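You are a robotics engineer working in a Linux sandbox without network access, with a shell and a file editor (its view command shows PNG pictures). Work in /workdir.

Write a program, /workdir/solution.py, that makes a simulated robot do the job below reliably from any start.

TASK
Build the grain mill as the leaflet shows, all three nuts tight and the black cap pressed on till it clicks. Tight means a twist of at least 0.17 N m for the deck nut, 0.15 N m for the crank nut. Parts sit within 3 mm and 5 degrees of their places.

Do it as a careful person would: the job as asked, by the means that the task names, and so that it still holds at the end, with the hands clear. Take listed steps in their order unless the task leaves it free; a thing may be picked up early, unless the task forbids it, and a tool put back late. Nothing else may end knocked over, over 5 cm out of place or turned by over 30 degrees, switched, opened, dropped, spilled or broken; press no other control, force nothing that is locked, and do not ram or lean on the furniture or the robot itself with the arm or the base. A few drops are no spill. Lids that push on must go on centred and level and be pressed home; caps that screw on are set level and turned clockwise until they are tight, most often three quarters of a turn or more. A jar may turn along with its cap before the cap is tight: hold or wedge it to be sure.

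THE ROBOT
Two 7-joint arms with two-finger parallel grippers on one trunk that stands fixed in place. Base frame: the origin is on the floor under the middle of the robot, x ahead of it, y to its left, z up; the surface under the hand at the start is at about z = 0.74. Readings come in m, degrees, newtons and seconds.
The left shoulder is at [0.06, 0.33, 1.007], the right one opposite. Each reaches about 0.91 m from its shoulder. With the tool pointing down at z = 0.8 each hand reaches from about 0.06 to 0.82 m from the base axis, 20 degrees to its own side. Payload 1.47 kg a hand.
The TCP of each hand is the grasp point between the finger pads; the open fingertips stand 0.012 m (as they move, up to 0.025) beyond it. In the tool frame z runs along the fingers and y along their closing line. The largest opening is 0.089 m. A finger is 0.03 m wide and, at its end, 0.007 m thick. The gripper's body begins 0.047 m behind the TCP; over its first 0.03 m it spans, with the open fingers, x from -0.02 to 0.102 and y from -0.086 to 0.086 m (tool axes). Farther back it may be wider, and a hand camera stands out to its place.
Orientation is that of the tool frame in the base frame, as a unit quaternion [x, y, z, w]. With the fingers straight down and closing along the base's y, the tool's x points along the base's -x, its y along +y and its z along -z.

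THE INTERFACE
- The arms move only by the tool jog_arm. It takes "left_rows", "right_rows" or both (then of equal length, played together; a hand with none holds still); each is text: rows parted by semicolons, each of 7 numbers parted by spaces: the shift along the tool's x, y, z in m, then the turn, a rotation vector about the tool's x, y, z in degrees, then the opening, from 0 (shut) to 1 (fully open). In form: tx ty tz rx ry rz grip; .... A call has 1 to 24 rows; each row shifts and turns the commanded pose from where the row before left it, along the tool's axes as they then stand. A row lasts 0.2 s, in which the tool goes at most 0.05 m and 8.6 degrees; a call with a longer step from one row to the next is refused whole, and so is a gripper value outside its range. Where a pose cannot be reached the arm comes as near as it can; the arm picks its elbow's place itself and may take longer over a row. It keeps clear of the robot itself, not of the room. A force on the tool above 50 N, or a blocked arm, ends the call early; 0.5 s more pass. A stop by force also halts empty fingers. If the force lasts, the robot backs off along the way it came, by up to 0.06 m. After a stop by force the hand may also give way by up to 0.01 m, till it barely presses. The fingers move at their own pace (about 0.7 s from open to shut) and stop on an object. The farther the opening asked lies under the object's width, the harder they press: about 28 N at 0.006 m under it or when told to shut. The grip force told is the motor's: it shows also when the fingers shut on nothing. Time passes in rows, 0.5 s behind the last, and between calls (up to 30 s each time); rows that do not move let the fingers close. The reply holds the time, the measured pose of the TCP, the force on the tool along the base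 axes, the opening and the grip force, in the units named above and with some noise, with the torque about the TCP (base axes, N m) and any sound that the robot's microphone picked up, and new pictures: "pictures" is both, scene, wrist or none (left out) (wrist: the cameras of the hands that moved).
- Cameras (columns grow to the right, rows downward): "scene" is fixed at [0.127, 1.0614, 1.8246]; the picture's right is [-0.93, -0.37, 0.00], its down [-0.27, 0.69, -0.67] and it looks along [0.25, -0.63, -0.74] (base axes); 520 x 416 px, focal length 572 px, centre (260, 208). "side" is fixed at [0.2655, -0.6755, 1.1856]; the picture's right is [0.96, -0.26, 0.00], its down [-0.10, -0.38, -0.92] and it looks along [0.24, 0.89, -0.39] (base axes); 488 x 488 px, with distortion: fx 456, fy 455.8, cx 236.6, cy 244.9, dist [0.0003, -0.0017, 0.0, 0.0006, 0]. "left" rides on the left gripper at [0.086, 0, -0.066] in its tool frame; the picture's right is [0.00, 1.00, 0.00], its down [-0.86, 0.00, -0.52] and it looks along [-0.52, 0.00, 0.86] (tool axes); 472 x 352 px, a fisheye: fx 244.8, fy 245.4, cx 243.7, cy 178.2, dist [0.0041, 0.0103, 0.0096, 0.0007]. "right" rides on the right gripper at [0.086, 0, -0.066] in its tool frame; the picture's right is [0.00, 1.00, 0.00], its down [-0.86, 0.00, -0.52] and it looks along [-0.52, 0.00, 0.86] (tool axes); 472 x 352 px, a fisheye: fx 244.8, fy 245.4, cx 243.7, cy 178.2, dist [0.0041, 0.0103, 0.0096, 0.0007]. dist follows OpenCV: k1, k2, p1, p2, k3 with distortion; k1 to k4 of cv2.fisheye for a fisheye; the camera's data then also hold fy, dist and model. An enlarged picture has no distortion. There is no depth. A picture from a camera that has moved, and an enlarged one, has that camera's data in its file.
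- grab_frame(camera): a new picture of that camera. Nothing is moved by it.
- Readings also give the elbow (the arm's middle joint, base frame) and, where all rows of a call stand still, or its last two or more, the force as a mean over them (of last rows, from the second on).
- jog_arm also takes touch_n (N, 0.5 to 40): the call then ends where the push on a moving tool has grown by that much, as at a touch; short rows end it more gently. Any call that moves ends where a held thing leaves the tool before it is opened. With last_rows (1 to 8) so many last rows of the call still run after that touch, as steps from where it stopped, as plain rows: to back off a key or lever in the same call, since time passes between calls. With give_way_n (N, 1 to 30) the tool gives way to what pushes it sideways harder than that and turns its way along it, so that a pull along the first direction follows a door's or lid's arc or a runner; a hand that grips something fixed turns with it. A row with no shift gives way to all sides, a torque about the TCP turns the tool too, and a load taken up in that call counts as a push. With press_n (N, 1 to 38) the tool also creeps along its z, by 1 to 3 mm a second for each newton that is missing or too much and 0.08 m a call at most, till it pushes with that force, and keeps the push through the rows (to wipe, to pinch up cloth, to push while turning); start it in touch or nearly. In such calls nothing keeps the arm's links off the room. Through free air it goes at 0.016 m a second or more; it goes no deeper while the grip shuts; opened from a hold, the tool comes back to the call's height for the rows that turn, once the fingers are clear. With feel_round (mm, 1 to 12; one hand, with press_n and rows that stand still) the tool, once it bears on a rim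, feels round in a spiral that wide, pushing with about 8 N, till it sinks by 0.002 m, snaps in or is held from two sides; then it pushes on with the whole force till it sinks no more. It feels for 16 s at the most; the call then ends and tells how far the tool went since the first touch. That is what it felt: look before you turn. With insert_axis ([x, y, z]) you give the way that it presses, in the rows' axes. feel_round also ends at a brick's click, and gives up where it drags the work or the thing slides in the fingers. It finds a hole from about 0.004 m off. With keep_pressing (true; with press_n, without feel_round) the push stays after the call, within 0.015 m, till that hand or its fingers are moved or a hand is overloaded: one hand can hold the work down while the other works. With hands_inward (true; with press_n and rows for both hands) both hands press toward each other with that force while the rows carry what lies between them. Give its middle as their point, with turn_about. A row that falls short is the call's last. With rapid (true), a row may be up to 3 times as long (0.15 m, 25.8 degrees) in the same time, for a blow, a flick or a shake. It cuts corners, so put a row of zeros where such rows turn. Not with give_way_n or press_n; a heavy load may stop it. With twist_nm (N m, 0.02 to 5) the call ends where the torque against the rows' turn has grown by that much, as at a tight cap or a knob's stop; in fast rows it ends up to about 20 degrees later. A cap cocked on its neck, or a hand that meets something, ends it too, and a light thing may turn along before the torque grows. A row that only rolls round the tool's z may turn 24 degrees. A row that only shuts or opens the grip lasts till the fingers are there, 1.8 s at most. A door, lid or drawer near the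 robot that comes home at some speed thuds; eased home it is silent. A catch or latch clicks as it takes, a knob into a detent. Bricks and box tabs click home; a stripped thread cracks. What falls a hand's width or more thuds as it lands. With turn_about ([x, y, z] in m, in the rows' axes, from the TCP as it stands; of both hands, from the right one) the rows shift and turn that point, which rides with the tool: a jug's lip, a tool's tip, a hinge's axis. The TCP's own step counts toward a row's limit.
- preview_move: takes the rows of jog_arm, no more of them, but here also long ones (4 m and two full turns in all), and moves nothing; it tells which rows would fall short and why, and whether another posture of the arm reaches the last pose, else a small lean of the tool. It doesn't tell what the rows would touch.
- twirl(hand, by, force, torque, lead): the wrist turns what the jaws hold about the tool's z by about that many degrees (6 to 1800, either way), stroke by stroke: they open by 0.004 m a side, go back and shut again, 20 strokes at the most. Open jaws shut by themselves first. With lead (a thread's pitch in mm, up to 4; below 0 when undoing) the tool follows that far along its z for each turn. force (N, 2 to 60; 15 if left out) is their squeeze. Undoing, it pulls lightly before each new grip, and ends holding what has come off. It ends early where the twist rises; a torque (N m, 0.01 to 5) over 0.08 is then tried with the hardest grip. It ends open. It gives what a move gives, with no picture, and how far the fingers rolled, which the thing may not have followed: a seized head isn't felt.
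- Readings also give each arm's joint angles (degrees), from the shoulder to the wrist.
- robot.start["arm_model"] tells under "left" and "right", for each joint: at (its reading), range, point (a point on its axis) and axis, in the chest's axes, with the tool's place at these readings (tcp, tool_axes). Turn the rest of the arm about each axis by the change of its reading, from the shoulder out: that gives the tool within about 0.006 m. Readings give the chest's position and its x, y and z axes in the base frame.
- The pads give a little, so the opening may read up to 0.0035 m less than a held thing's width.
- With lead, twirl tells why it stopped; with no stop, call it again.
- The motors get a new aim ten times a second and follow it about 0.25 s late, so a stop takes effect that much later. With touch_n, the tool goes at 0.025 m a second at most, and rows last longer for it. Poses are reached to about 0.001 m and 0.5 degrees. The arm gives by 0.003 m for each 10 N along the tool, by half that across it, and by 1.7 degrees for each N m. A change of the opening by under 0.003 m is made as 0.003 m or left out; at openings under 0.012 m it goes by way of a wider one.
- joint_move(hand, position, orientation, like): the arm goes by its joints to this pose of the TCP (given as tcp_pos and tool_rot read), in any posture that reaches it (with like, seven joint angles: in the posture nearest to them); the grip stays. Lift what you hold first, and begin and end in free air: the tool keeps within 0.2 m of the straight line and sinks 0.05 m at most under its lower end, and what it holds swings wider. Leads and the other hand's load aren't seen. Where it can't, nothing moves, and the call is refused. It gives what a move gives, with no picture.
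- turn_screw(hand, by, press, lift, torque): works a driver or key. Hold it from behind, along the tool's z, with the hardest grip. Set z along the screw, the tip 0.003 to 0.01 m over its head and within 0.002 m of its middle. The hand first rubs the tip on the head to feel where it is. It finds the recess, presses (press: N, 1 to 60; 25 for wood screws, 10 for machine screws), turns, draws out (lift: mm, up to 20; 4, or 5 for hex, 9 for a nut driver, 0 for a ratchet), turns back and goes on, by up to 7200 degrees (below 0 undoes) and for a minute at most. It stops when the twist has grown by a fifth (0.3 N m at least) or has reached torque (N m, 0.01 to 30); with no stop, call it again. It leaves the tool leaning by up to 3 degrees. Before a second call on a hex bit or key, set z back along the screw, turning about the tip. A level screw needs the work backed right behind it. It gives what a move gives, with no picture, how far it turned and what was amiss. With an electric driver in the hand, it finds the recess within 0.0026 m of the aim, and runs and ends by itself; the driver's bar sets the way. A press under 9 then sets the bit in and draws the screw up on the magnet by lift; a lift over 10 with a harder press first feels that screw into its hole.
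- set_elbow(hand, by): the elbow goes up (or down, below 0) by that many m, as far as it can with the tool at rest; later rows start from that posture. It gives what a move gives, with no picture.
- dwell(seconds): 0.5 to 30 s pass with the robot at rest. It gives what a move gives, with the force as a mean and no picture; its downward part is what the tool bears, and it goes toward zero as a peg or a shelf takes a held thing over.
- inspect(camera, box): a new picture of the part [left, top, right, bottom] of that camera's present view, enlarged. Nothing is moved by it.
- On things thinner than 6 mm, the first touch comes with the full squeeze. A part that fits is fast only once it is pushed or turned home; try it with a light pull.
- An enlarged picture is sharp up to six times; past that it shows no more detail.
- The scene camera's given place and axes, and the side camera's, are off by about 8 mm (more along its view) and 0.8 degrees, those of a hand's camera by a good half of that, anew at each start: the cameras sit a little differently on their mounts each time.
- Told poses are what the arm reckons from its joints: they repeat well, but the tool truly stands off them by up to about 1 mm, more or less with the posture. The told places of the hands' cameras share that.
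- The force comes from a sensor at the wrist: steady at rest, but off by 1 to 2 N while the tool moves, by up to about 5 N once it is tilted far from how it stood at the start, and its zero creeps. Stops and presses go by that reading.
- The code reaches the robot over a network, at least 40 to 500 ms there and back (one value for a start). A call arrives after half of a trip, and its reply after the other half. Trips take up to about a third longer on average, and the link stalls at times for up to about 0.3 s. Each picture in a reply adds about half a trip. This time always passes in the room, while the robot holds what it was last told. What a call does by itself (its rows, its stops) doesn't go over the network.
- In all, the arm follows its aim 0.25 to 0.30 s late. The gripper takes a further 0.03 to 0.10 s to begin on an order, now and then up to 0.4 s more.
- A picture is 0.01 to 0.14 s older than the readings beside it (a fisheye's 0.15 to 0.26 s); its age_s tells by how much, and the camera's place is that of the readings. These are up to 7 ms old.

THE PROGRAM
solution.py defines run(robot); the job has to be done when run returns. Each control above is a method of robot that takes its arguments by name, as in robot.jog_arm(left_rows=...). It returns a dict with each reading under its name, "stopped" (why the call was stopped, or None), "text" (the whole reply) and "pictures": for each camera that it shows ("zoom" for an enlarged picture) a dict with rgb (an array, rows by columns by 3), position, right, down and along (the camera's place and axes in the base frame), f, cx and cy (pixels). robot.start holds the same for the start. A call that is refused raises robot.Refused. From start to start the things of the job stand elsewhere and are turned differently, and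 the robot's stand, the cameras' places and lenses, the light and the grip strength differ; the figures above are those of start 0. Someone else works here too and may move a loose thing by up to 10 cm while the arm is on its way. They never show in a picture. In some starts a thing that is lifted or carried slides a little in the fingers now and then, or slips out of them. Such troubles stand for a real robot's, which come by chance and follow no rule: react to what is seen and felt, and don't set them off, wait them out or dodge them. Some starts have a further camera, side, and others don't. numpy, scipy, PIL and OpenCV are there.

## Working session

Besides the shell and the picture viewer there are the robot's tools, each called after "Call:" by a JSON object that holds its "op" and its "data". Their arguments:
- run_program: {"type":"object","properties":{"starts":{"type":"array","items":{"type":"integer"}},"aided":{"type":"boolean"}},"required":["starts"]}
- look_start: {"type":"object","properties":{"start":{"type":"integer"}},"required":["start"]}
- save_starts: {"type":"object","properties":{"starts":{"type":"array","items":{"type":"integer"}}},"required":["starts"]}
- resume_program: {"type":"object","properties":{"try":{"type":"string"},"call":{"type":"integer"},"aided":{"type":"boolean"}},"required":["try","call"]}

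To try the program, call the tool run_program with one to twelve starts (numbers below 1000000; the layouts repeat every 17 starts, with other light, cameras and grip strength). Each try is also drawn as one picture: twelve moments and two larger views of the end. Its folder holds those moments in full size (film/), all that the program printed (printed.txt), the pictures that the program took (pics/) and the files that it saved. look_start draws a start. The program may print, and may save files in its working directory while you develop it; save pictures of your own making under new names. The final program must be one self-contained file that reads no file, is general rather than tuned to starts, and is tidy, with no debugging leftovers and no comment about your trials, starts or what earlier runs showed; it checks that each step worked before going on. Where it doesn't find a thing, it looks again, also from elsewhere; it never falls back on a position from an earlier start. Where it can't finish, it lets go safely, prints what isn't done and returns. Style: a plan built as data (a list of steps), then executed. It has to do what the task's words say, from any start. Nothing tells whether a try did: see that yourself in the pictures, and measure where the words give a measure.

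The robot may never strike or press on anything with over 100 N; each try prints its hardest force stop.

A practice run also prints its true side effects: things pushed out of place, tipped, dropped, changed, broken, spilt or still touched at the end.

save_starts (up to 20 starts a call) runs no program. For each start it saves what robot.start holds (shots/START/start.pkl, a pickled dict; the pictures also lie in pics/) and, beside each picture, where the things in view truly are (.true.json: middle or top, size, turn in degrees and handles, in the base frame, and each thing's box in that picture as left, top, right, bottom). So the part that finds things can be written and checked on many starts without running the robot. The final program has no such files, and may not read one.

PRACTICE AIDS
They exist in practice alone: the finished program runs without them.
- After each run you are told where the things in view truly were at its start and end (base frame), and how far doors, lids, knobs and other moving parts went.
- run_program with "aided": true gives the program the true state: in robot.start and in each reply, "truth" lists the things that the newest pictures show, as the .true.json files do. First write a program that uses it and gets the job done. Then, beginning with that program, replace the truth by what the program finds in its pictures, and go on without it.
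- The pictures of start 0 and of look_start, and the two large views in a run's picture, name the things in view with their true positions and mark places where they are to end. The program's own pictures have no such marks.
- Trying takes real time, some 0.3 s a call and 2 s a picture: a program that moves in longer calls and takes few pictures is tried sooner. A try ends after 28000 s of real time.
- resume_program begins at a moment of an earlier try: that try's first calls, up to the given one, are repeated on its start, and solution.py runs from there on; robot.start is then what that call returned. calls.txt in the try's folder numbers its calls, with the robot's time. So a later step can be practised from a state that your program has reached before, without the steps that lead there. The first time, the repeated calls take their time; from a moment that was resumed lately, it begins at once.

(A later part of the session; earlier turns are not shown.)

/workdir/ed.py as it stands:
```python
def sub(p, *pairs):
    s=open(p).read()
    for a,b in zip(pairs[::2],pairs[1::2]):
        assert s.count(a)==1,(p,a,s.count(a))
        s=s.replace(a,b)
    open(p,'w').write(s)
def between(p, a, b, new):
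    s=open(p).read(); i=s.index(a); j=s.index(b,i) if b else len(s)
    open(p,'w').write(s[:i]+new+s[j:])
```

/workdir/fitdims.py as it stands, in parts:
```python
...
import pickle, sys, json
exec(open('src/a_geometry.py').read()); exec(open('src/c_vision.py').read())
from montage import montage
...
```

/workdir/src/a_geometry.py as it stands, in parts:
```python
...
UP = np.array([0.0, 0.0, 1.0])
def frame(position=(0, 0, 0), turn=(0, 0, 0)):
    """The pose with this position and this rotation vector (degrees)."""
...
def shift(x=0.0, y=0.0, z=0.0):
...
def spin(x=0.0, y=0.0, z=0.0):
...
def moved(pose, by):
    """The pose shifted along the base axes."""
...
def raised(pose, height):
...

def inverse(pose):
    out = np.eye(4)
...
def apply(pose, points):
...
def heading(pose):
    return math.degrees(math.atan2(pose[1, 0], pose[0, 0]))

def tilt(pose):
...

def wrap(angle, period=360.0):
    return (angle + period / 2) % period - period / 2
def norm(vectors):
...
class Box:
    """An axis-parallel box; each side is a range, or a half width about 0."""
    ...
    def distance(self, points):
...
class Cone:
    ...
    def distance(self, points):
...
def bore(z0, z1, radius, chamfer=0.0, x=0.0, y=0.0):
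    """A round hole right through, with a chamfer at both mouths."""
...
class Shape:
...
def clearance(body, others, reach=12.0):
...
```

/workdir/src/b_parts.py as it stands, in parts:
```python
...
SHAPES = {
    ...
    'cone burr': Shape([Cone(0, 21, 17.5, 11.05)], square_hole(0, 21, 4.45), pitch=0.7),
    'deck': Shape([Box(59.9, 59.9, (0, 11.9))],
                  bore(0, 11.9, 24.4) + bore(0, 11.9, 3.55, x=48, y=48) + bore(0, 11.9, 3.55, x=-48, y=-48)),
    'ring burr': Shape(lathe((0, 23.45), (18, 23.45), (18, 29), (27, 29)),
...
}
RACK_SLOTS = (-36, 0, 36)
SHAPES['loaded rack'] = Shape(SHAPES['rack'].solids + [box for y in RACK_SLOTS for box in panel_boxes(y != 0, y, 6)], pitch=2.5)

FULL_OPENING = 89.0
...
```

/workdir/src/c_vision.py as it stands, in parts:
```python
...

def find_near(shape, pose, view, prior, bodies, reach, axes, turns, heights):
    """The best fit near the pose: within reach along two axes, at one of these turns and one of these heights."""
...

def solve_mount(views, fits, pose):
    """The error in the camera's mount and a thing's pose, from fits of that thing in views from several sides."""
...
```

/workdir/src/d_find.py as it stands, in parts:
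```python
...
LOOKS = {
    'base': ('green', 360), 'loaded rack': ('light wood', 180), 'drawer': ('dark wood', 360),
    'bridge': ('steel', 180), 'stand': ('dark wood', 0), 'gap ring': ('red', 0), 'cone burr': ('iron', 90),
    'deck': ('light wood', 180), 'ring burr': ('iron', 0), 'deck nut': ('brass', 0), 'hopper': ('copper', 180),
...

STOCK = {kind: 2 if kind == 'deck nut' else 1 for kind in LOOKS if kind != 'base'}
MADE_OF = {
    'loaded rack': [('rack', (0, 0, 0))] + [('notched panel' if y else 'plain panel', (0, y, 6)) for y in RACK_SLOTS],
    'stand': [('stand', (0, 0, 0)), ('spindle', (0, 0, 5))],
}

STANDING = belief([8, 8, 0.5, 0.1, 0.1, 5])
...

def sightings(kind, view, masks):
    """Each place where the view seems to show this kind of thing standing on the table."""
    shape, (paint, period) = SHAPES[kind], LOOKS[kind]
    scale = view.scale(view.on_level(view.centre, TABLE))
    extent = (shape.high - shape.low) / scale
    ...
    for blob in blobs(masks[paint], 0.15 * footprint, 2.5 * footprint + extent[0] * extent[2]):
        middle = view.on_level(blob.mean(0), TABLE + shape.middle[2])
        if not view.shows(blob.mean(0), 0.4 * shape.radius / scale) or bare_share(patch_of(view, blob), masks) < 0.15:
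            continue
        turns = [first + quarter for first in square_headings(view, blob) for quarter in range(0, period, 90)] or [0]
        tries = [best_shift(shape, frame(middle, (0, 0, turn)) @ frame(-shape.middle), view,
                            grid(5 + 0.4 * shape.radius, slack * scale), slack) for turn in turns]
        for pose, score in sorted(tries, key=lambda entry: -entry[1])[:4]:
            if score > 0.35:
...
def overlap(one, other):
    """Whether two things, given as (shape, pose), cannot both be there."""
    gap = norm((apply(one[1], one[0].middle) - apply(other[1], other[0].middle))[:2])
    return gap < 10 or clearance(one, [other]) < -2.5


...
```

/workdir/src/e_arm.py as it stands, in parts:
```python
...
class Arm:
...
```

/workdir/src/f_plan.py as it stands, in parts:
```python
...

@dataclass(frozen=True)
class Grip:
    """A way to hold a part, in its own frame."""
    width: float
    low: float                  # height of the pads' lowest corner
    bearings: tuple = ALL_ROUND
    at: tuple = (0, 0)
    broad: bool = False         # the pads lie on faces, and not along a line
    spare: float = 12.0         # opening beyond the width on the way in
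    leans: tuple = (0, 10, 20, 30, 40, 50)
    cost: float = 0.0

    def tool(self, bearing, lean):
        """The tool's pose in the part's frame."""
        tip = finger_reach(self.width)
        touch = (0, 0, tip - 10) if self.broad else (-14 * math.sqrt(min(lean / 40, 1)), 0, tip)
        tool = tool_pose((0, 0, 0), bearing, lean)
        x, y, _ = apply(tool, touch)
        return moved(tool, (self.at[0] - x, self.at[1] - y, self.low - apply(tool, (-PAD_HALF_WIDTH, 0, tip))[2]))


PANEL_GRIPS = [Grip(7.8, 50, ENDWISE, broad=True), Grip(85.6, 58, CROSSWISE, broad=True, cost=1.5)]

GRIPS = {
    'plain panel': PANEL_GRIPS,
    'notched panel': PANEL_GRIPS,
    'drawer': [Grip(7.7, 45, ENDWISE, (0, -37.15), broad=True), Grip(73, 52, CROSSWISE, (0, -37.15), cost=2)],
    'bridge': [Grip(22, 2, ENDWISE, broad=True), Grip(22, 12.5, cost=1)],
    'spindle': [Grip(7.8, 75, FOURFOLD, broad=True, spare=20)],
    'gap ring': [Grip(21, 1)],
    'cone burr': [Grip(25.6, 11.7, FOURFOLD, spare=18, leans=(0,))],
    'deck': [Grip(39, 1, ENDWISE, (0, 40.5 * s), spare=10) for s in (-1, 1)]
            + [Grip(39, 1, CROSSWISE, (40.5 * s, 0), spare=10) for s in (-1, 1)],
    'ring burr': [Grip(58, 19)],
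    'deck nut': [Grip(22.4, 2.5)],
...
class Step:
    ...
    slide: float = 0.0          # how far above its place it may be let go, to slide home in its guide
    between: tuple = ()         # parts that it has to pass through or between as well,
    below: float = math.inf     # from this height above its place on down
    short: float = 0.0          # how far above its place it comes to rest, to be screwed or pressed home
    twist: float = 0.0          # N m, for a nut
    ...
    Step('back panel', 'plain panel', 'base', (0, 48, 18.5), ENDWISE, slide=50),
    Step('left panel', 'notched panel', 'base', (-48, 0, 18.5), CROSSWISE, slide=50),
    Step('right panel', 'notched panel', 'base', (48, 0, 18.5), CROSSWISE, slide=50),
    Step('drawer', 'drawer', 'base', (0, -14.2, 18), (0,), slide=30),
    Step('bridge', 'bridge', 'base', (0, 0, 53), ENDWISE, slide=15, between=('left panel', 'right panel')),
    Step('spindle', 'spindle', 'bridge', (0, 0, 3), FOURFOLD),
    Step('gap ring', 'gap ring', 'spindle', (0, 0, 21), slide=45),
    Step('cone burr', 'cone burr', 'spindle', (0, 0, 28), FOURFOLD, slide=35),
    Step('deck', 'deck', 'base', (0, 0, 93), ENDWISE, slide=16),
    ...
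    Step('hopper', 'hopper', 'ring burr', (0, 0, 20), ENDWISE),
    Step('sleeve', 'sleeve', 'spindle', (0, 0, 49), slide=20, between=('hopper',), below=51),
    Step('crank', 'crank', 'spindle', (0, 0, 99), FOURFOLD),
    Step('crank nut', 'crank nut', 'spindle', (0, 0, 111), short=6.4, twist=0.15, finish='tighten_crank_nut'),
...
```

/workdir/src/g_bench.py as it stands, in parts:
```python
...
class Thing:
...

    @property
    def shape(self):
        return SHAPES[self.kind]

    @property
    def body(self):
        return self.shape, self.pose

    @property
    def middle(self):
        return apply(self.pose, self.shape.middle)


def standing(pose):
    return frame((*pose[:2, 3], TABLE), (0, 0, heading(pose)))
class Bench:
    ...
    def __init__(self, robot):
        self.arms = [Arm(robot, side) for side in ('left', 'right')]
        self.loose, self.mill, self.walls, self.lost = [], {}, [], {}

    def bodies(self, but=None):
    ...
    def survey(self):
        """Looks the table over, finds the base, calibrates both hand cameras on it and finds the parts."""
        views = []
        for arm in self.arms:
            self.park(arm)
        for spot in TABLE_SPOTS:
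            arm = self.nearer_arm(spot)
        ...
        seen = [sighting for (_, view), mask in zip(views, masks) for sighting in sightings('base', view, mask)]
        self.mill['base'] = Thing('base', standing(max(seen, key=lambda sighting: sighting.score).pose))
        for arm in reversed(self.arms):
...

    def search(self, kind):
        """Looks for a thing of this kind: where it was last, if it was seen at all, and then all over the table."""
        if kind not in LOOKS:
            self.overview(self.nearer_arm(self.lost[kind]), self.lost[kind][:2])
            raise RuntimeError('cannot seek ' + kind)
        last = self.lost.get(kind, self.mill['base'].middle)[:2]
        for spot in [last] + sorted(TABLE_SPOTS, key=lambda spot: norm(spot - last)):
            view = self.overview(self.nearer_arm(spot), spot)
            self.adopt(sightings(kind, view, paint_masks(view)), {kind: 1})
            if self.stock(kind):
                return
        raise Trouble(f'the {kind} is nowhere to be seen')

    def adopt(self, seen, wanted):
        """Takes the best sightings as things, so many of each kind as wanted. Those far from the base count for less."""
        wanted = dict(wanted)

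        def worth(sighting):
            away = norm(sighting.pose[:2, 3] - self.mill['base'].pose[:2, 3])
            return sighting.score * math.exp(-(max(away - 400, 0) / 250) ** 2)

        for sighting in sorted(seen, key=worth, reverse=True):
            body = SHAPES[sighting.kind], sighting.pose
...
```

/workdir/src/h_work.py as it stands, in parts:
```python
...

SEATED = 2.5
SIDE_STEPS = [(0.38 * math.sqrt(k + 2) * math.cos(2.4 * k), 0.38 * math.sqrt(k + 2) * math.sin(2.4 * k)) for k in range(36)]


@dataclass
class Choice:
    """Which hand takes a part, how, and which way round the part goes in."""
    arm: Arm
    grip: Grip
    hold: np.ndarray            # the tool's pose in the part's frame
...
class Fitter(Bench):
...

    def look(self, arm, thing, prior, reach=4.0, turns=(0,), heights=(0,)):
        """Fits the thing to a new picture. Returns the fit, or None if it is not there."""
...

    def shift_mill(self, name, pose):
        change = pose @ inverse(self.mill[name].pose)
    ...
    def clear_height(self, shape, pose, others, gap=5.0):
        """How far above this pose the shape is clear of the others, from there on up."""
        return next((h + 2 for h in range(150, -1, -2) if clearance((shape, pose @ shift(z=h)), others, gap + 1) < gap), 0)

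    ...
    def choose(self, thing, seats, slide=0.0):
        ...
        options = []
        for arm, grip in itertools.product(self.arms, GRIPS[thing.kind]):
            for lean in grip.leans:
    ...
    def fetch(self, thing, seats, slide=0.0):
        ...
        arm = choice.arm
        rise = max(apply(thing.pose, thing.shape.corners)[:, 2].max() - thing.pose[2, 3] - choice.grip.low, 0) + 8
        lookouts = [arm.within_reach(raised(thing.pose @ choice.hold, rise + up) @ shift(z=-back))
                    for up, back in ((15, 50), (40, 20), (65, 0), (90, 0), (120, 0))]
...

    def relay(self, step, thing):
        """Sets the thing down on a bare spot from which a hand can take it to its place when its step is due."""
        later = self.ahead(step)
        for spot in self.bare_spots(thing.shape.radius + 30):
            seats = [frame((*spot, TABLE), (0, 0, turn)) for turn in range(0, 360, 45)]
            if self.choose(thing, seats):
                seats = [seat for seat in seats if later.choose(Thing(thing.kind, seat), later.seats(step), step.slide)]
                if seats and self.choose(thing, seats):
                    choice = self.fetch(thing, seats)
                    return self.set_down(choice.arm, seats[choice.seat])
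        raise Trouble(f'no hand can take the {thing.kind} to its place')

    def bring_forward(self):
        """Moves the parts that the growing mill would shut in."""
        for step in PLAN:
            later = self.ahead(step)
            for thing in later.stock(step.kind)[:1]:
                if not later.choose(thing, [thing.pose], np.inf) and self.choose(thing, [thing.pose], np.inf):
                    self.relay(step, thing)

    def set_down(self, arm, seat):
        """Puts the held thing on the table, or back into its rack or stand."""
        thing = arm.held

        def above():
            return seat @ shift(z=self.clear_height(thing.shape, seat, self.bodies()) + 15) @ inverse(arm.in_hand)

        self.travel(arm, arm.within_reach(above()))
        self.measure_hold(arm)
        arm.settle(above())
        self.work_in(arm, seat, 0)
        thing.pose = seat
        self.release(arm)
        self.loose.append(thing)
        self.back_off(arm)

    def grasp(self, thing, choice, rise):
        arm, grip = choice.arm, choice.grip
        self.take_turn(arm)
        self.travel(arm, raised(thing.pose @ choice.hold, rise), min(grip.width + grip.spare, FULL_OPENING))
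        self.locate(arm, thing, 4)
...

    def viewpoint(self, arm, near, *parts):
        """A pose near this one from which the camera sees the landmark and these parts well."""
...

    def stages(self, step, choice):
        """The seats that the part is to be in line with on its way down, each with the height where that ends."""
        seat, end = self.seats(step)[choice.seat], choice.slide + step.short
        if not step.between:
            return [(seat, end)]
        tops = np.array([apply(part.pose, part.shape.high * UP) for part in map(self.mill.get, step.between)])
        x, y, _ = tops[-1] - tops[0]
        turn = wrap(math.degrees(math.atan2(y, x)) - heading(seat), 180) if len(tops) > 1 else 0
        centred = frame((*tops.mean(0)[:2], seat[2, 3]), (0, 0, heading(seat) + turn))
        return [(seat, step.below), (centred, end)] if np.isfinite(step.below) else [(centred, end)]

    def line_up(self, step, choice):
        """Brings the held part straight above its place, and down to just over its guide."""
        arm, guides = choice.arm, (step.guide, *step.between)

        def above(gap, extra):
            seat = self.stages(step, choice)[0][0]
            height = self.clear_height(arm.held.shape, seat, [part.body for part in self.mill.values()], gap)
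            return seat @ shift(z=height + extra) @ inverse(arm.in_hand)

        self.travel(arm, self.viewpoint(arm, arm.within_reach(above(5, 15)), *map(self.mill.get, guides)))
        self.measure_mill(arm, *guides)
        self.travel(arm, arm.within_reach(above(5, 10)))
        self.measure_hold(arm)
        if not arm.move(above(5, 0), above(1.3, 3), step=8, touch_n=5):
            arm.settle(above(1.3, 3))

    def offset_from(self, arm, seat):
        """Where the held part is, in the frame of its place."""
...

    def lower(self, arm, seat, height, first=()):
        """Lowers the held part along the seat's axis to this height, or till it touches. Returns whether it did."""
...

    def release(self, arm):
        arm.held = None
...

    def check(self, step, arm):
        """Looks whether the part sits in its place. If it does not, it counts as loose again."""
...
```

```bash
cd /workdir && cp -r src src_041 && python - <<'E'
from ed import *
sub('src/a_geometry.py',
'''def inverse(pose):''','''def turned(pose, point, turn):
    """The pose turned about a point by a rotation vector, both in base axes."""
    return frame(point, turn) @ moved(pose, -point)


def inverse(pose):''',
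'''    return math.degrees(math.atan2(pose[1, 0], pose[0, 0]))''','''    return math.degrees(math.atan2(-pose[0, 1], pose[1, 1]))''',
'''def wrap(angle''','''def levelled(pose):
    return frame(pose[:3, 3], (0, 0, heading(pose)))


def wrap(angle''')
sub('src/b_parts.py',
'''Shape([Box(59.9, 59.9, (0, 11.9))],
                  bore(0, 11.9, 24.4) + bore(0, 11.9, 3.55, x=48, y=48) + bore(0, 11.9, 3.55, x=-48, y=-48)),''',
'''Shape([Box(60.1, 60.1, (0, 12))], bore(0, 12, 24.4) + bore(0, 12, 3.55, x=48, y=48) + bore(0, 12, 3.55, x=-48, y=-48)),''',
'''SHAPES['loaded rack'] = Shape(SHAPES['rack'].solids + [box for y in RACK_SLOTS for box in panel_boxes(y != 0, y, 6)], pitch=2.5)
''','''RACK_LOADS = {'full rack': (-36, 0, 36), 'rack with two': (-36, 36), 'rack with one': (36,)}     # the plain panel is at 0
SHAPES.update({name: Shape(SHAPES['rack'].solids + [box for y in slots for box in panel_boxes(y != 0, y, 6)], pitch=2.5)
               for name, slots in RACK_LOADS.items()})
''','''RACK_SLOTS = (-36, 0, 36)
''','')
between('src/c_vision.py','def find_near','def solve_mount','''def find_near(shape, guesses, view, prior, bodies, reach, axes, heights):
    """The best fit near one of the guessed poses: within reach along two axes, and at one of these heights.

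    Where the picture leaves the choice open, the first guess and the first height win."""
    scale = view.scale(apply(guesses[0], shape.middle))
    slack = int(np.clip(round(0.6 / scale), 1, 5))
    shifts = grid(reach, slack * scale, axes)

    def best_at(height):
        tries = [(raised(guess, height), *best_shift(shape, raised(guess, height), view, shifts, slack, bodies)) for guess in guesses]
        return max(tries, key=lambda entry: entry[2] + 0.015 * (entry is tries[0]))

    anchors, starts, scores = zip(*map(best_at, heights))
    peaks = sorted((i for i, score in enumerate(scores) if score == max(scores[max(i - 2, 0):i + 3])), key=lambda i: -scores[i])
    widths = (1.5 * slack + 1,) * 3 + (slack + 0.5, 2, 1.5, 1, 1)
    fits = {i: fit_edges(shape, starts[i], view, prior, bodies, widths, anchors[i]) for i in {0, *peaks[:2]}}
    return fits[max(fits, key=lambda i: fits[i].support + 0.02 * (i == 0))]


''')
sub('src/d_find.py',
''''base': ('green', 360), 'loaded rack': ('light wood', 180), 'drawer': ('dark wood', 360),
''',''''base': ('green', 360), 'drawer': ('dark wood', 360),
    'full rack': ('light wood', 180), 'rack with two': ('light wood', 180), 'rack with one': ('light wood', 360),
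''',
'''STOCK = {kind: 2 if kind == 'deck nut' else 1 for kind in LOOKS if kind != 'base'}
MADE_OF = {
    'loaded rack': [('rack', (0, 0, 0))] + [('notched panel' if y else 'plain panel', (0, y, 6)) for y in RACK_SLOTS],
    'stand': [('stand', (0, 0, 0)), ('spindle', (0, 0, 5))],
}
''','''STOCK = {kind: 2 if kind == 'deck nut' else 1 for kind in LOOKS if kind not in ('base', 'rack with two', 'rack with one')}
HOLDERS = {'plain panel': 'rack', 'notched panel': 'rack', 'spindle': 'stand'}
MADE_OF = {name: [('rack', (0, 0, 0))] + [('notched panel' if y else 'plain panel', (0, y, 6)) for y in slots]
           for name, slots in RACK_LOADS.items()}
MADE_OF['stand'] = [('stand', (0, 0, 0)), ('spindle', (0, 0, 5))]
''',
'''def sightings(kind, view, masks):
    """Each place where the view seems to show this kind of thing standing on the table."""
    shape, (paint, period) = SHAPES[kind], LOOKS[kind]
''','''def resting(shape, tipped):
    """The pose in which the shape, tipped by this angle, rests on the level z = 0 with its middle over the origin."""
    pose = spin(y=tipped) @ frame(-shape.middle)
    return raised(pose, -apply(pose, shape.crease_points)[:, 2].min())


def sightings(kind, view, masks, tipped=0.0):
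    """Each place where the view seems to show this kind of thing on the table, tipped by this angle."""
    shape, (paint, period) = SHAPES[kind], LOOKS[kind]
    rest = resting(shape, tipped)
''',
'''        middle = view.on_level(blob.mean(0), TABLE + shape.middle[2])
''','''        x, y, _ = view.on_level(blob.mean(0), TABLE + apply(rest, shape.middle)[2])
''',
'''        tries = [best_shift(shape, frame(middle, (0, 0, turn)) @ frame(-shape.middle), view,
                            grid(5 + 0.4 * shape.radius, slack * scale), slack) for turn in turns]
''','''        shifts = grid(5 + 0.4 * shape.radius, slack * scale)
        tries = [best_shift(shape, frame((x, y, TABLE), (0, 0, turn)) @ rest, view, shifts, slack)
                 for turn in (range(0, 360, 12) if tipped % 180 else turns)]
''',
'''    gap = norm((apply(one[1], one[0].middle) - apply(other[1], other[0].middle))[:2])
    return gap < 10 or clearance(one, [other]) < -2.5
''','''    def depth(body, intruder):
        points = apply(inverse(body[1]) @ intruder[1], intruder[0].sparse)
        return -min(solid.distance(points).min() for solid in body[0].solids)

    gap = norm((apply(one[1], one[0].middle) - apply(other[1], other[0].middle))[:2])
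    return gap < 10 or max(depth(one, other), depth(other, one)) > 2.5
''')

sub('src/f_plan.py',
'''PANEL_GRIPS = [''','''@dataclass(frozen=True)
class Righting:
    """A way to hold a part that has fallen over, so that leaning the hand stands it up again."""
    tipped: float               # the angle of its axis as it lies
    width: float
    height: float               # of the gripped spot, along its axis
    touch: tuple                # where that spot comes on the pads: along the tool's x, and back from the tips
    take_lean: float
    either_end: bool = True     # its two ends are alike
    bearings, leans, spare, cost, put_lean = (0,), (0,), 12.0, 0.0, 60.0

    def tool(self, bearing, lean):
        """The tool's pose in the part's frame."""
        along, back = self.touch
        return tool_pose(self.height * UP, bearing, self.tipped + self.take_lean + lean) \\
            @ shift(x=-along, z=back - finger_reach(self.width))

    @property
    def left_tipped(self):
        """The angle of the part's axis when it is let go."""
        return self.tipped + self.take_lean - self.put_lean


RIGHTINGS = {
    'gap ring': [Righting(90, 21, 3.5, (-11, 5), 0)],
    'cone burr': [Righting(107, 30, 8, (-8, 5), -10, either_end=False)],
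    'deck nut': [Righting(90, 22.4, 6, (-11, 5), 0)],
    'sleeve': [Righting(90, 17.9, 34, (8, 4), -30)],
    'crank nut': [Righting(90, 25.4, 5.5, (-11, 5), 0)],
    'crank grip': [Righting(90, 25, 18, (0, 4), -28)],
    'cap': [Righting(90, 16, 5.5, (-11, 5), 0, either_end=False), Righting(180, 16, 5, (4, 3), -20, either_end=False)],
}

PANEL_GRIPS = [''',
'''    between: tuple = ()         # parts that it has to pass through or between as well,
    below: float = math.inf     # from this height above its place on down
''','''    through: tuple = ()         # a part whose middle it has to pass as well, and from what height on down
    hook: float = 0.0           # the height at which its tabs meet the notches
    nudge: float = 0.0          # how far it is pushed along the guide's x, to take up its play
    push: float = 5.0           # N, at which lowering stops
    wiggle: float = 0.6         # how far it is turned to and fro if it does not go in
''',
'''(-48, 0, 18.5), CROSSWISE, slide=50)''','''(-48, 0, 18.5), CROSSWISE, slide=50, nudge=-2)''',
'''(48, 0, 18.5), CROSSWISE, slide=50)''','''(48, 0, 18.5), CROSSWISE, slide=50, nudge=2)''',
'''slide=15, between=('left panel', 'right panel'))''','''slide=15, hook=35.4, push=3)''',
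'''FOURFOLD, slide=35)''','''FOURFOLD, slide=35, wiggle=5)''',
'''between=('hopper',), below=51)''','''through=('hopper', 51))''',
'''(0, 0, 99), FOURFOLD)''','''(0, 0, 99), FOURFOLD, wiggle=5)''')

sub('src/g_bench.py',
'''    @property
    def middle(self):
        return apply(self.pose, self.shape.middle)
''','''    @property
    def middle(self):
        return apply(self.pose, self.shape.middle)

    @property
    def fallen(self):
        return tilt(self.pose) > 45

    @property
    def grips(self):
        if self.fallen:
            return [min(RIGHTINGS[self.kind], key=lambda righting: abs(righting.tipped - tilt(self.pose)))]
        return GRIPS[self.kind]
''',
'''        self.loose, self.mill, self.walls, self.lost = [], {}, [], {}
''','''        self.loose, self.mill, self.walls = [], {}, []
        self.missing = []       # things as they were thought to be, when a close look did not find them
''',
'''        views = []
        for arm in self.arms:
            self.park(arm)
''','''        views, self.mill = [], {}
        for arm in self.arms:
            self.park(arm)
''',
'''        self.mill['base'] = Thing('base', standing(max(''','''        if not seen:
            raise Trouble('the base is nowhere to be seen')
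        self.mill['base'] = Thing('base', standing(max(''')
between('src/g_bench.py','    def search(self','    def adopt','''    def search(self, kind):
        """Looks for a thing of this kind: where it was last, and then all over the table."""
        last = next((thing.middle for thing in reversed(self.missing) if thing.kind == kind), self.mill['base'].middle)[:2]
        sought, angles = HOLDERS.get(kind, kind), [0] + [righting.tipped for righting in RIGHTINGS.get(kind, ())]
        self.loose = [thing for thing in self.loose if HOLDERS.get(thing.kind, thing.kind) != sought]
        if sought == 'rack':
            sought = list(RACK_LOADS)[sum(part.kind in HOLDERS for part in self.mill.values())]
        for spot in [last] + sorted(TABLE_SPOTS, key=lambda spot: norm(spot - last)):
            view = self.overview(self.nearer_arm(spot), spot)
            masks = paint_masks(view)
            self.adopt([sighting for tipped in angles for sighting in sightings(sought, view, masks, tipped)
                        if not self.disproved(sighting)], {sought: 1})
            if self.stock(kind):
                return
        self.missing.clear()
        raise Trouble(f'the {kind} is nowhere to be seen')

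    def disproved(self, sighting):
        return any(thing.kind == sighting.kind and norm(thing.pose[:3, 3] - sighting.pose[:3, 3]) < 4
                   and abs(tilt(thing.pose) - tilt(sighting.pose)) < 45 for thing in self.missing)

''')
E
```

```text
(no output)
```

```bash
cd /workdir && python - <<'E'
from ed import *
p='src/h_work.py'
between(p,'SEATED = 2.5','@dataclass','''SEATED = 2.5
TAB_EDGE = np.array([0, 7.8, 3.9])      # a lower edge of the bridge's tabs

# What is tried in turn on a part that stays on a rim: shifts along x and y, a share of its wiggle, and of its push.
SIDE_STEPS = [(0.38 * math.sqrt(k + 2) * math.cos(2.4 * k), 0.38 * math.sqrt(k + 2) * math.sin(2.4 * k),
               min(k / 6, 1) * math.sin(1.7 * k), 1 + k // 12) for k in range(36)]


''')
between(p,'    def look(self','    def shift_mill','''    def look(self, arm, thing, prior, reach, guesses=(), heights=(0,)):
        """Fits the thing to a new picture, near its pose or one of the guesses. Returns None if it is not there."""
        view = arm.picture(np.concatenate([apply(raised(thing.pose, h), thing.shape.sparse) for h in (min(heights), max(heights))]))
        bodies = self.bodies(but=thing)
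        if arm.held and arm.held is not thing:
            bodies.append((arm.held.shape, view.tool @ arm.in_hand))
        axes = arm.pose[:3, [0, 2]] if thing is arm.held else np.eye(3)[:, :2]
        fit = find_near(thing.shape, [thing.pose, *guesses], view, prior, bodies, reach, axes, heights)
        return fit.pose if fit.support > 0.35 else None

    def locate(self, arm, thing, reach, any_heading=False):
        """Measures a loose thing anew. If it is gone, it counts as missing."""
        period = 360 if thing.fallen else 90 if thing.kind == 'spindle' else LOOKS.get(thing.kind, (None, 180))[1]
        turns = range(6, 90, 6) if any_heading and period == 90 else (-3, 3, -8, 8) if period else ()
        spread = {'deck': (8, 8, 8, 6, 6, 5), 'spindle': (4, 4, 0.5, 2, 2, 8)}.get(thing.kind, (8, 8, 0.6, 0.1, 0.1, 8))
        if 'panel' in thing.kind:
            spread = (8, 8, 0.6, 3, 0.2, 3)
        pose = self.look(arm, thing, belief(spread, levelled(thing.pose)), reach,
                         [turned(thing.pose, thing.middle, turn * UP) for turn in turns])
        if pose is None:
            self.loose.remove(thing)
            self.missing.append(thing)
            raise Trouble(f'the {thing.kind} is no longer where it was')
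        thing.pose = pose

    def measure_hold(self, arm, swings=()):
        """Measures how the held part sits in the hand. It may have slid down, or swung about the pads."""
        arm.rest()
        part, pads = arm.held, apply(arm.pose, (0, 0, finger_reach(arm.width) - 6))
        part.pose = arm.pose @ arm.in_hand
        slides = -np.arange(0, np.clip(apply(part.pose, part.shape.sparse)[:, 2].max() - pads[2] + 10, 6, 24), 1.5)
        pose = self.look(arm, part, belief((1.0, 0.5, 1.0, 1, 2, 1), arm.pose, pads - part.pose[:3, 3]), 1.8,
                         [turned(part.pose, pads, swing * arm.pose[:3, 1]) for swing in swings], slides)
        if pose is None:
            raise Trouble(f'the {part.kind} is not in the hand as it should be')
        part.pose, arm.in_hand = pose, inverse(arm.pose) @ pose

    @property
    def landmark(self):
        """The name of the part that shows best where the mill stands."""
        return 'deck' if 'deck' in self.mill else 'base'

    def measure_part(self, arm, name, heights=(0,)):
        """Measures a part of the mill; the landmark takes all the others along. Returns whether it was found."""
        part, guesses = self.mill[name], []
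        if name == 'spindle':
            guesses = [part.pose @ spin(z=turn) for turn in (-6, 6, -12, 12)]
        if name == 'crank':                 # it droops till its nut is tight
            guesses = [levelled(part.pose) @ spin(z=turn) @ spin(y=droop) for turn in range(-12, 13, 4) for droop in (0, 6)]
        pose = self.look(arm, part, belief(PLAY.get(name, SOME_PLAY)), 4 if len(heights) == 1 else 2.5, guesses, heights)
        if pose is not None and name == self.landmark:
            self.shift_mill(name, pose)
        elif pose is not None:
            part.pose = pose
        return pose is not None

    def measure_mill(self, arm, *names, heights=(0,)):
        """Measures the landmark and these parts from where the hand is. Returns whether all were found."""
        self.shift_mill('base', standing(self.mill['base'].pose))
        return all(self.measure_part(arm, name, heights if name in names else (0,))
                   for name in dict.fromkeys((self.landmark, *names)))

    def viewpoints(self, arm, near, names):
        """Yields up to three poses near this one, well apart, from which the camera sees the landmark and these parts."""
        things, bodies = [self.mill[name] for name in (self.landmark, *names)], self.bodies()
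        points = [apply(thing.pose, thing.shape.sparse[::len(thing.shape.sparse) // 100 + 1]) for thing in things]
        tools = [moved(near, apply(spin(z=bearing_of(near)), offset))
                 for offset in itertools.product((0, -40, -80, -120), (0, -70, 70), (0, 40, 80))]
        tools = [tool for tool in tools if np.isfinite(arm.strain(tool)) and self.gap(arm, tool, FULL_OPENING * (not arm.held)
                                                                                       or arm.opening, 6) >= 3] or [near]
        seen = np.array([[np.sum(arm.would_see(tool, some) & ~hidden(some, (tool @ arm.mount)[:3, 3], bodies))
                          for some in points] for tool in tools])
        away = np.array([norm(tool[:3, 3] - near[:3, 3]) for tool in tools])
        worth = np.minimum(seen / (seen.max(0) + 1), 0.7).sum(1) - away / 500
        for _ in range(3):
            best = tools[np.argmax(worth)]
            yield best
            worth -= [norm(tool[:3, 3] - best[:3, 3]) < 60 for tool in tools]

    def view_mill(self, arm, near, *names, heights=(0,)):
        """Goes to where the landmark and these parts show, and measures them. Returns whether all were found."""
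        for tool in self.viewpoints(arm, near, names):
            self.travel(arm, tool, arm.opening if arm.held else FULL_OPENING)
            if self.measure_mill(arm, *names, heights=heights):
                return True
        return False

''')
sub(p,'''        tools = [tool for tool in tools if np.isfinite(arm.strain(tool)) and self.gap(arm, tool, FULL_OPENING * (not arm.held)
                                                                                       or arm.opening, 6) >= 3] or [near]
''','''        tools = [tool for tool in tools if np.isfinite(arm.strain(tool)) and self.gap(arm, tool, opening, 6) >= 3] or [near]
''','def viewpoints(self, arm, near, names):','def viewpoints(self, arm, near, opening, names):',
'''        for tool in self.viewpoints(arm, near, names):
            self.travel(arm, tool, arm.opening if arm.held else FULL_OPENING)
''','''        opening = arm.opening if arm.held else FULL_OPENING
        for tool in self.viewpoints(arm, near, opening, names):
            self.travel(arm, tool, opening)
''',
'itertools.product(self.arms, GRIPS[thing.kind])','itertools.product(self.arms, thing.grips)',
'''        rise = max(apply(thing.pose, thing.shape.corners)[:, 2].max() - thing.pose[2, 3] - choice.grip.low, 0) + 8
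''','''        tips = apply(thing.pose @ choice.hold, [(s * PAD_HALF_WIDTH, 0, finger_reach(choice.grip.width)) for s in (-1, 1)])
        rise = max(apply(thing.pose, thing.shape.corners)[:, 2].max() - tips[:, 2].min(), 0) + 8
''')
between(p,'    def relay(self','    def bring_forward','''    def relay(self, step, thing):
        """Stands the thing on a bare spot from which a hand can take it to its place when its step is due."""
        later, rest, ways = self.ahead(step), np.eye(4), [thing.pose]
        if thing.fallen:
            righting, = thing.grips
            rest = resting(thing.shape, righting.left_tipped)
            ways += [turned(thing.pose, thing.middle, 180 * UP)] * righting.either_end
        for spot in self.bare_spots(thing.shape.radius + 30):
            places = [frame((*spot, TABLE), (0, 0, turn)) for turn in range(0, 360, 45)]
            for thing.pose in ways:
                if self.choose(thing, [place @ rest for place in places]):
                    handy = [place for place in places if later.choose(Thing(thing.kind, place), later.seats(step), step.slide)]
                    if handy and self.choose(thing, [place @ rest for place in handy]):
                        choice = self.fetch(thing, [place @ rest for place in handy])
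                        self.set_down(choice.arm, handy[choice.seat] @ rest)
                        thing.pose = handy[choice.seat]
                        return
        raise Trouble(f'no hand can take the {thing.kind} to its place')

''')
between(p,'    def set_down(self','    def grasp(self','''    def set_down(self, arm, seat):
        """Puts the held thing on the table, or back into its rack or stand."""
        thing = arm.held

        def above():
            return raised(seat, self.clear_height(thing.shape, seat, self.bodies()) + 15) @ inverse(arm.in_hand)

        self.travel(arm, arm.within_reach(above()))
        self.measure_hold(arm, SWINGS)
        arm.settle(above())
        if thing.kind in HOLDERS:
            self.work_in(arm, seat, 0)
        else:
            arm.move(raised(seat, -6) @ inverse(arm.in_hand), step=3, touch_n=6)
        thing.pose = seat
        self.release(arm)
        self.loose.append(thing)
        self.back_off(arm)

''')
sub(p,'TAB_EDGE =','SWINGS = (-4, 4, -8, 8)\nTAB_EDGE =',
"for h in range(150, -1, -2) if clearance((shape, pose @ shift(z=h))","for h in range(150, -1, -2) if clearance((shape, raised(pose, h))")
between(p,'    def viewpoint(self','    def offset_from','''    def stages(self, step, choice):
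        """The seats that the part is to be in line with on its way down, each with the height where that ends."""
        seat, end = self.seats(step)[choice.seat], choice.slide + step.short
        if not step.through:
            return [(seat, end)]
        name, height = step.through
        return [(seat, height), (frame((*self.mill[name].pose[:2, 3], seat[2, 3]), (0, 0, heading(seat))), end)]

    def line_up(self, step, choice):
        """Brings the held part straight above its place, and down to just over its guide."""
        arm = choice.arm

        def above(gap, extra):
            seat = self.seats(step)[choice.seat]
            height = self.clear_height(arm.held.shape, seat, [part.body for part in self.mill.values()], gap)
            return seat @ shift(z=height + extra) @ inverse(arm.in_hand)

        if not self.view_mill(arm, arm.within_reach(above(5, 15)), step.guide, *step.through[:1]):
            raise Trouble(f'the {step.guide} is not where it should be')
        self.travel(arm, arm.within_reach(above(5, 10)))
        self.measure_hold(arm)
        if not arm.move(above(5, 0), above(1.3, 3), step=8, touch_n=5):
            arm.settle(above(1.3, 3))

''')
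between(p,'    def lower(self','    def release','''    def lower(self, arm, seat, height, push, first=()):
        """Lowers the held part along the seat's axis to this height, or till it touches. Returns whether it did."""
        start = first[-1] if first else arm.aim
        way = height - (inverse(seat) @ (start if first else arm.pose) @ arm.in_hand)[2, 3]
        return arm.move(*first, moved(start, seat[:3, 2] * way), step=min(0.6 * push, 3), touch_n=push) is not None

    def hook_in(self, arm, seat, mouth, push):
        """Rolls the bridge so that an edge of each tab dips into its notch, brings that edge to the side and levels it."""
        def tool(along, aside, height, roll):
            return seat @ moved(turned(np.eye(4), TAB_EDGE, (-roll, 0, 0)), (along, aside, mouth + height)) @ inverse(arm.in_hand)

        for along in (0, 0.8, -0.8, 1.6, -1.6):
            arm.move(raised(arm.aim, 3), tool(along, -1.5, 9, 10), step=6)
            arm.move(tool(along, -1.5, -2.2, 10), step=1.8, touch_n=push)
            along, _, height = self.offset_from(arm, seat)
            if height < mouth + 2.5:
                return arm.move(*(tool(along, *pose) for pose in ((1.5, -1.8, 10), (1.5, -1.8, 0), (1.5, -4, 0), (0.3, -7, 0))),
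                                step=1.5, touch_n=25)
            self.measure_hold(arm, SWINGS)

    def work_in(self, arm, seat, height, push=Step.push, wiggle=Step.wiggle):
        """Lowers the held part to this height. At each stop the hand first gives way to the guide. Where the part
        stays on a rim, the hand looks whether it has slid, and tries again a little to each side in turn."""
        rim, last, centre, tries, first, harder = np.inf, np.inf, seat, None, (), 1
        for _ in range(3 * len(SIDE_STEPS)):
            touched = self.lower(arm, seat, height or -6, harder * push, first)
            before, last, first = last, self.offset_from(arm, seat)[2], ()
            if last < height + SEATED:
                return
            if touched and last < before - 1:
                continue
            if abs(last - rim) > 2.5:
                tries = None
            if tries is None or len(tries) % 6 == 0:
                self.measure_hold(arm, SWINGS)
                x, y, rim = self.offset_from(arm, seat)
                if rim < height + SEATED:
                    return
                if tries is None:
                    centre, tries = seat @ shift(x / 2, y / 2), list(SIDE_STEPS)
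            if not tries:
                break
            x, y, turn, harder = tries.pop(0)
            aside = centre @ frame((x, y, rim + 2.5), (0, 0, turn * wiggle)) @ inverse(arm.in_hand)
            first = moved(arm.aim, 2.5 * seat[:3, 2]), aside, aside
        raise Trouble(f'the {arm.held.kind} does not go in')

    def insert(self, step, choice):
        arm = choice.arm
        self.line_up(step, choice)
        for count, (seat, height) in enumerate(self.stages(step, choice)):
            if count:
                arm.settle(seat @ shift(z=self.offset_from(arm, seat)[2]) @ inverse(arm.in_hand))
            if step.hook:
                self.hook_in(arm, seat, step.hook, step.push)
            self.work_in(arm, seat, height, step.push, step.wiggle)
        if step.nudge:
            arm.move(moved(arm.aim, step.nudge * self.mill[step.guide].pose[:3, 0]), step=1, touch_n=4)

''')
between(p,'    def check(self',None,'''    def check(self, step, arm, short):
        """Looks whether the part sits in its place, or so much above it. One that is gone or stuck is taken off the mill."""
        part, seat = self.mill[step.name], self.seat(step, 0)
        near = arm.within_reach(raised(arm.pose, 20))
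        if not self.view_mill(arm, near, step.name, heights=np.arange(0, step.slide + 12, 2.0)):
            self.missing.append(self.mill.pop(step.name))
            raise Trouble(f'the {step.name} is not in its place')
        ...
''')
E
```

```text
(no output)
```

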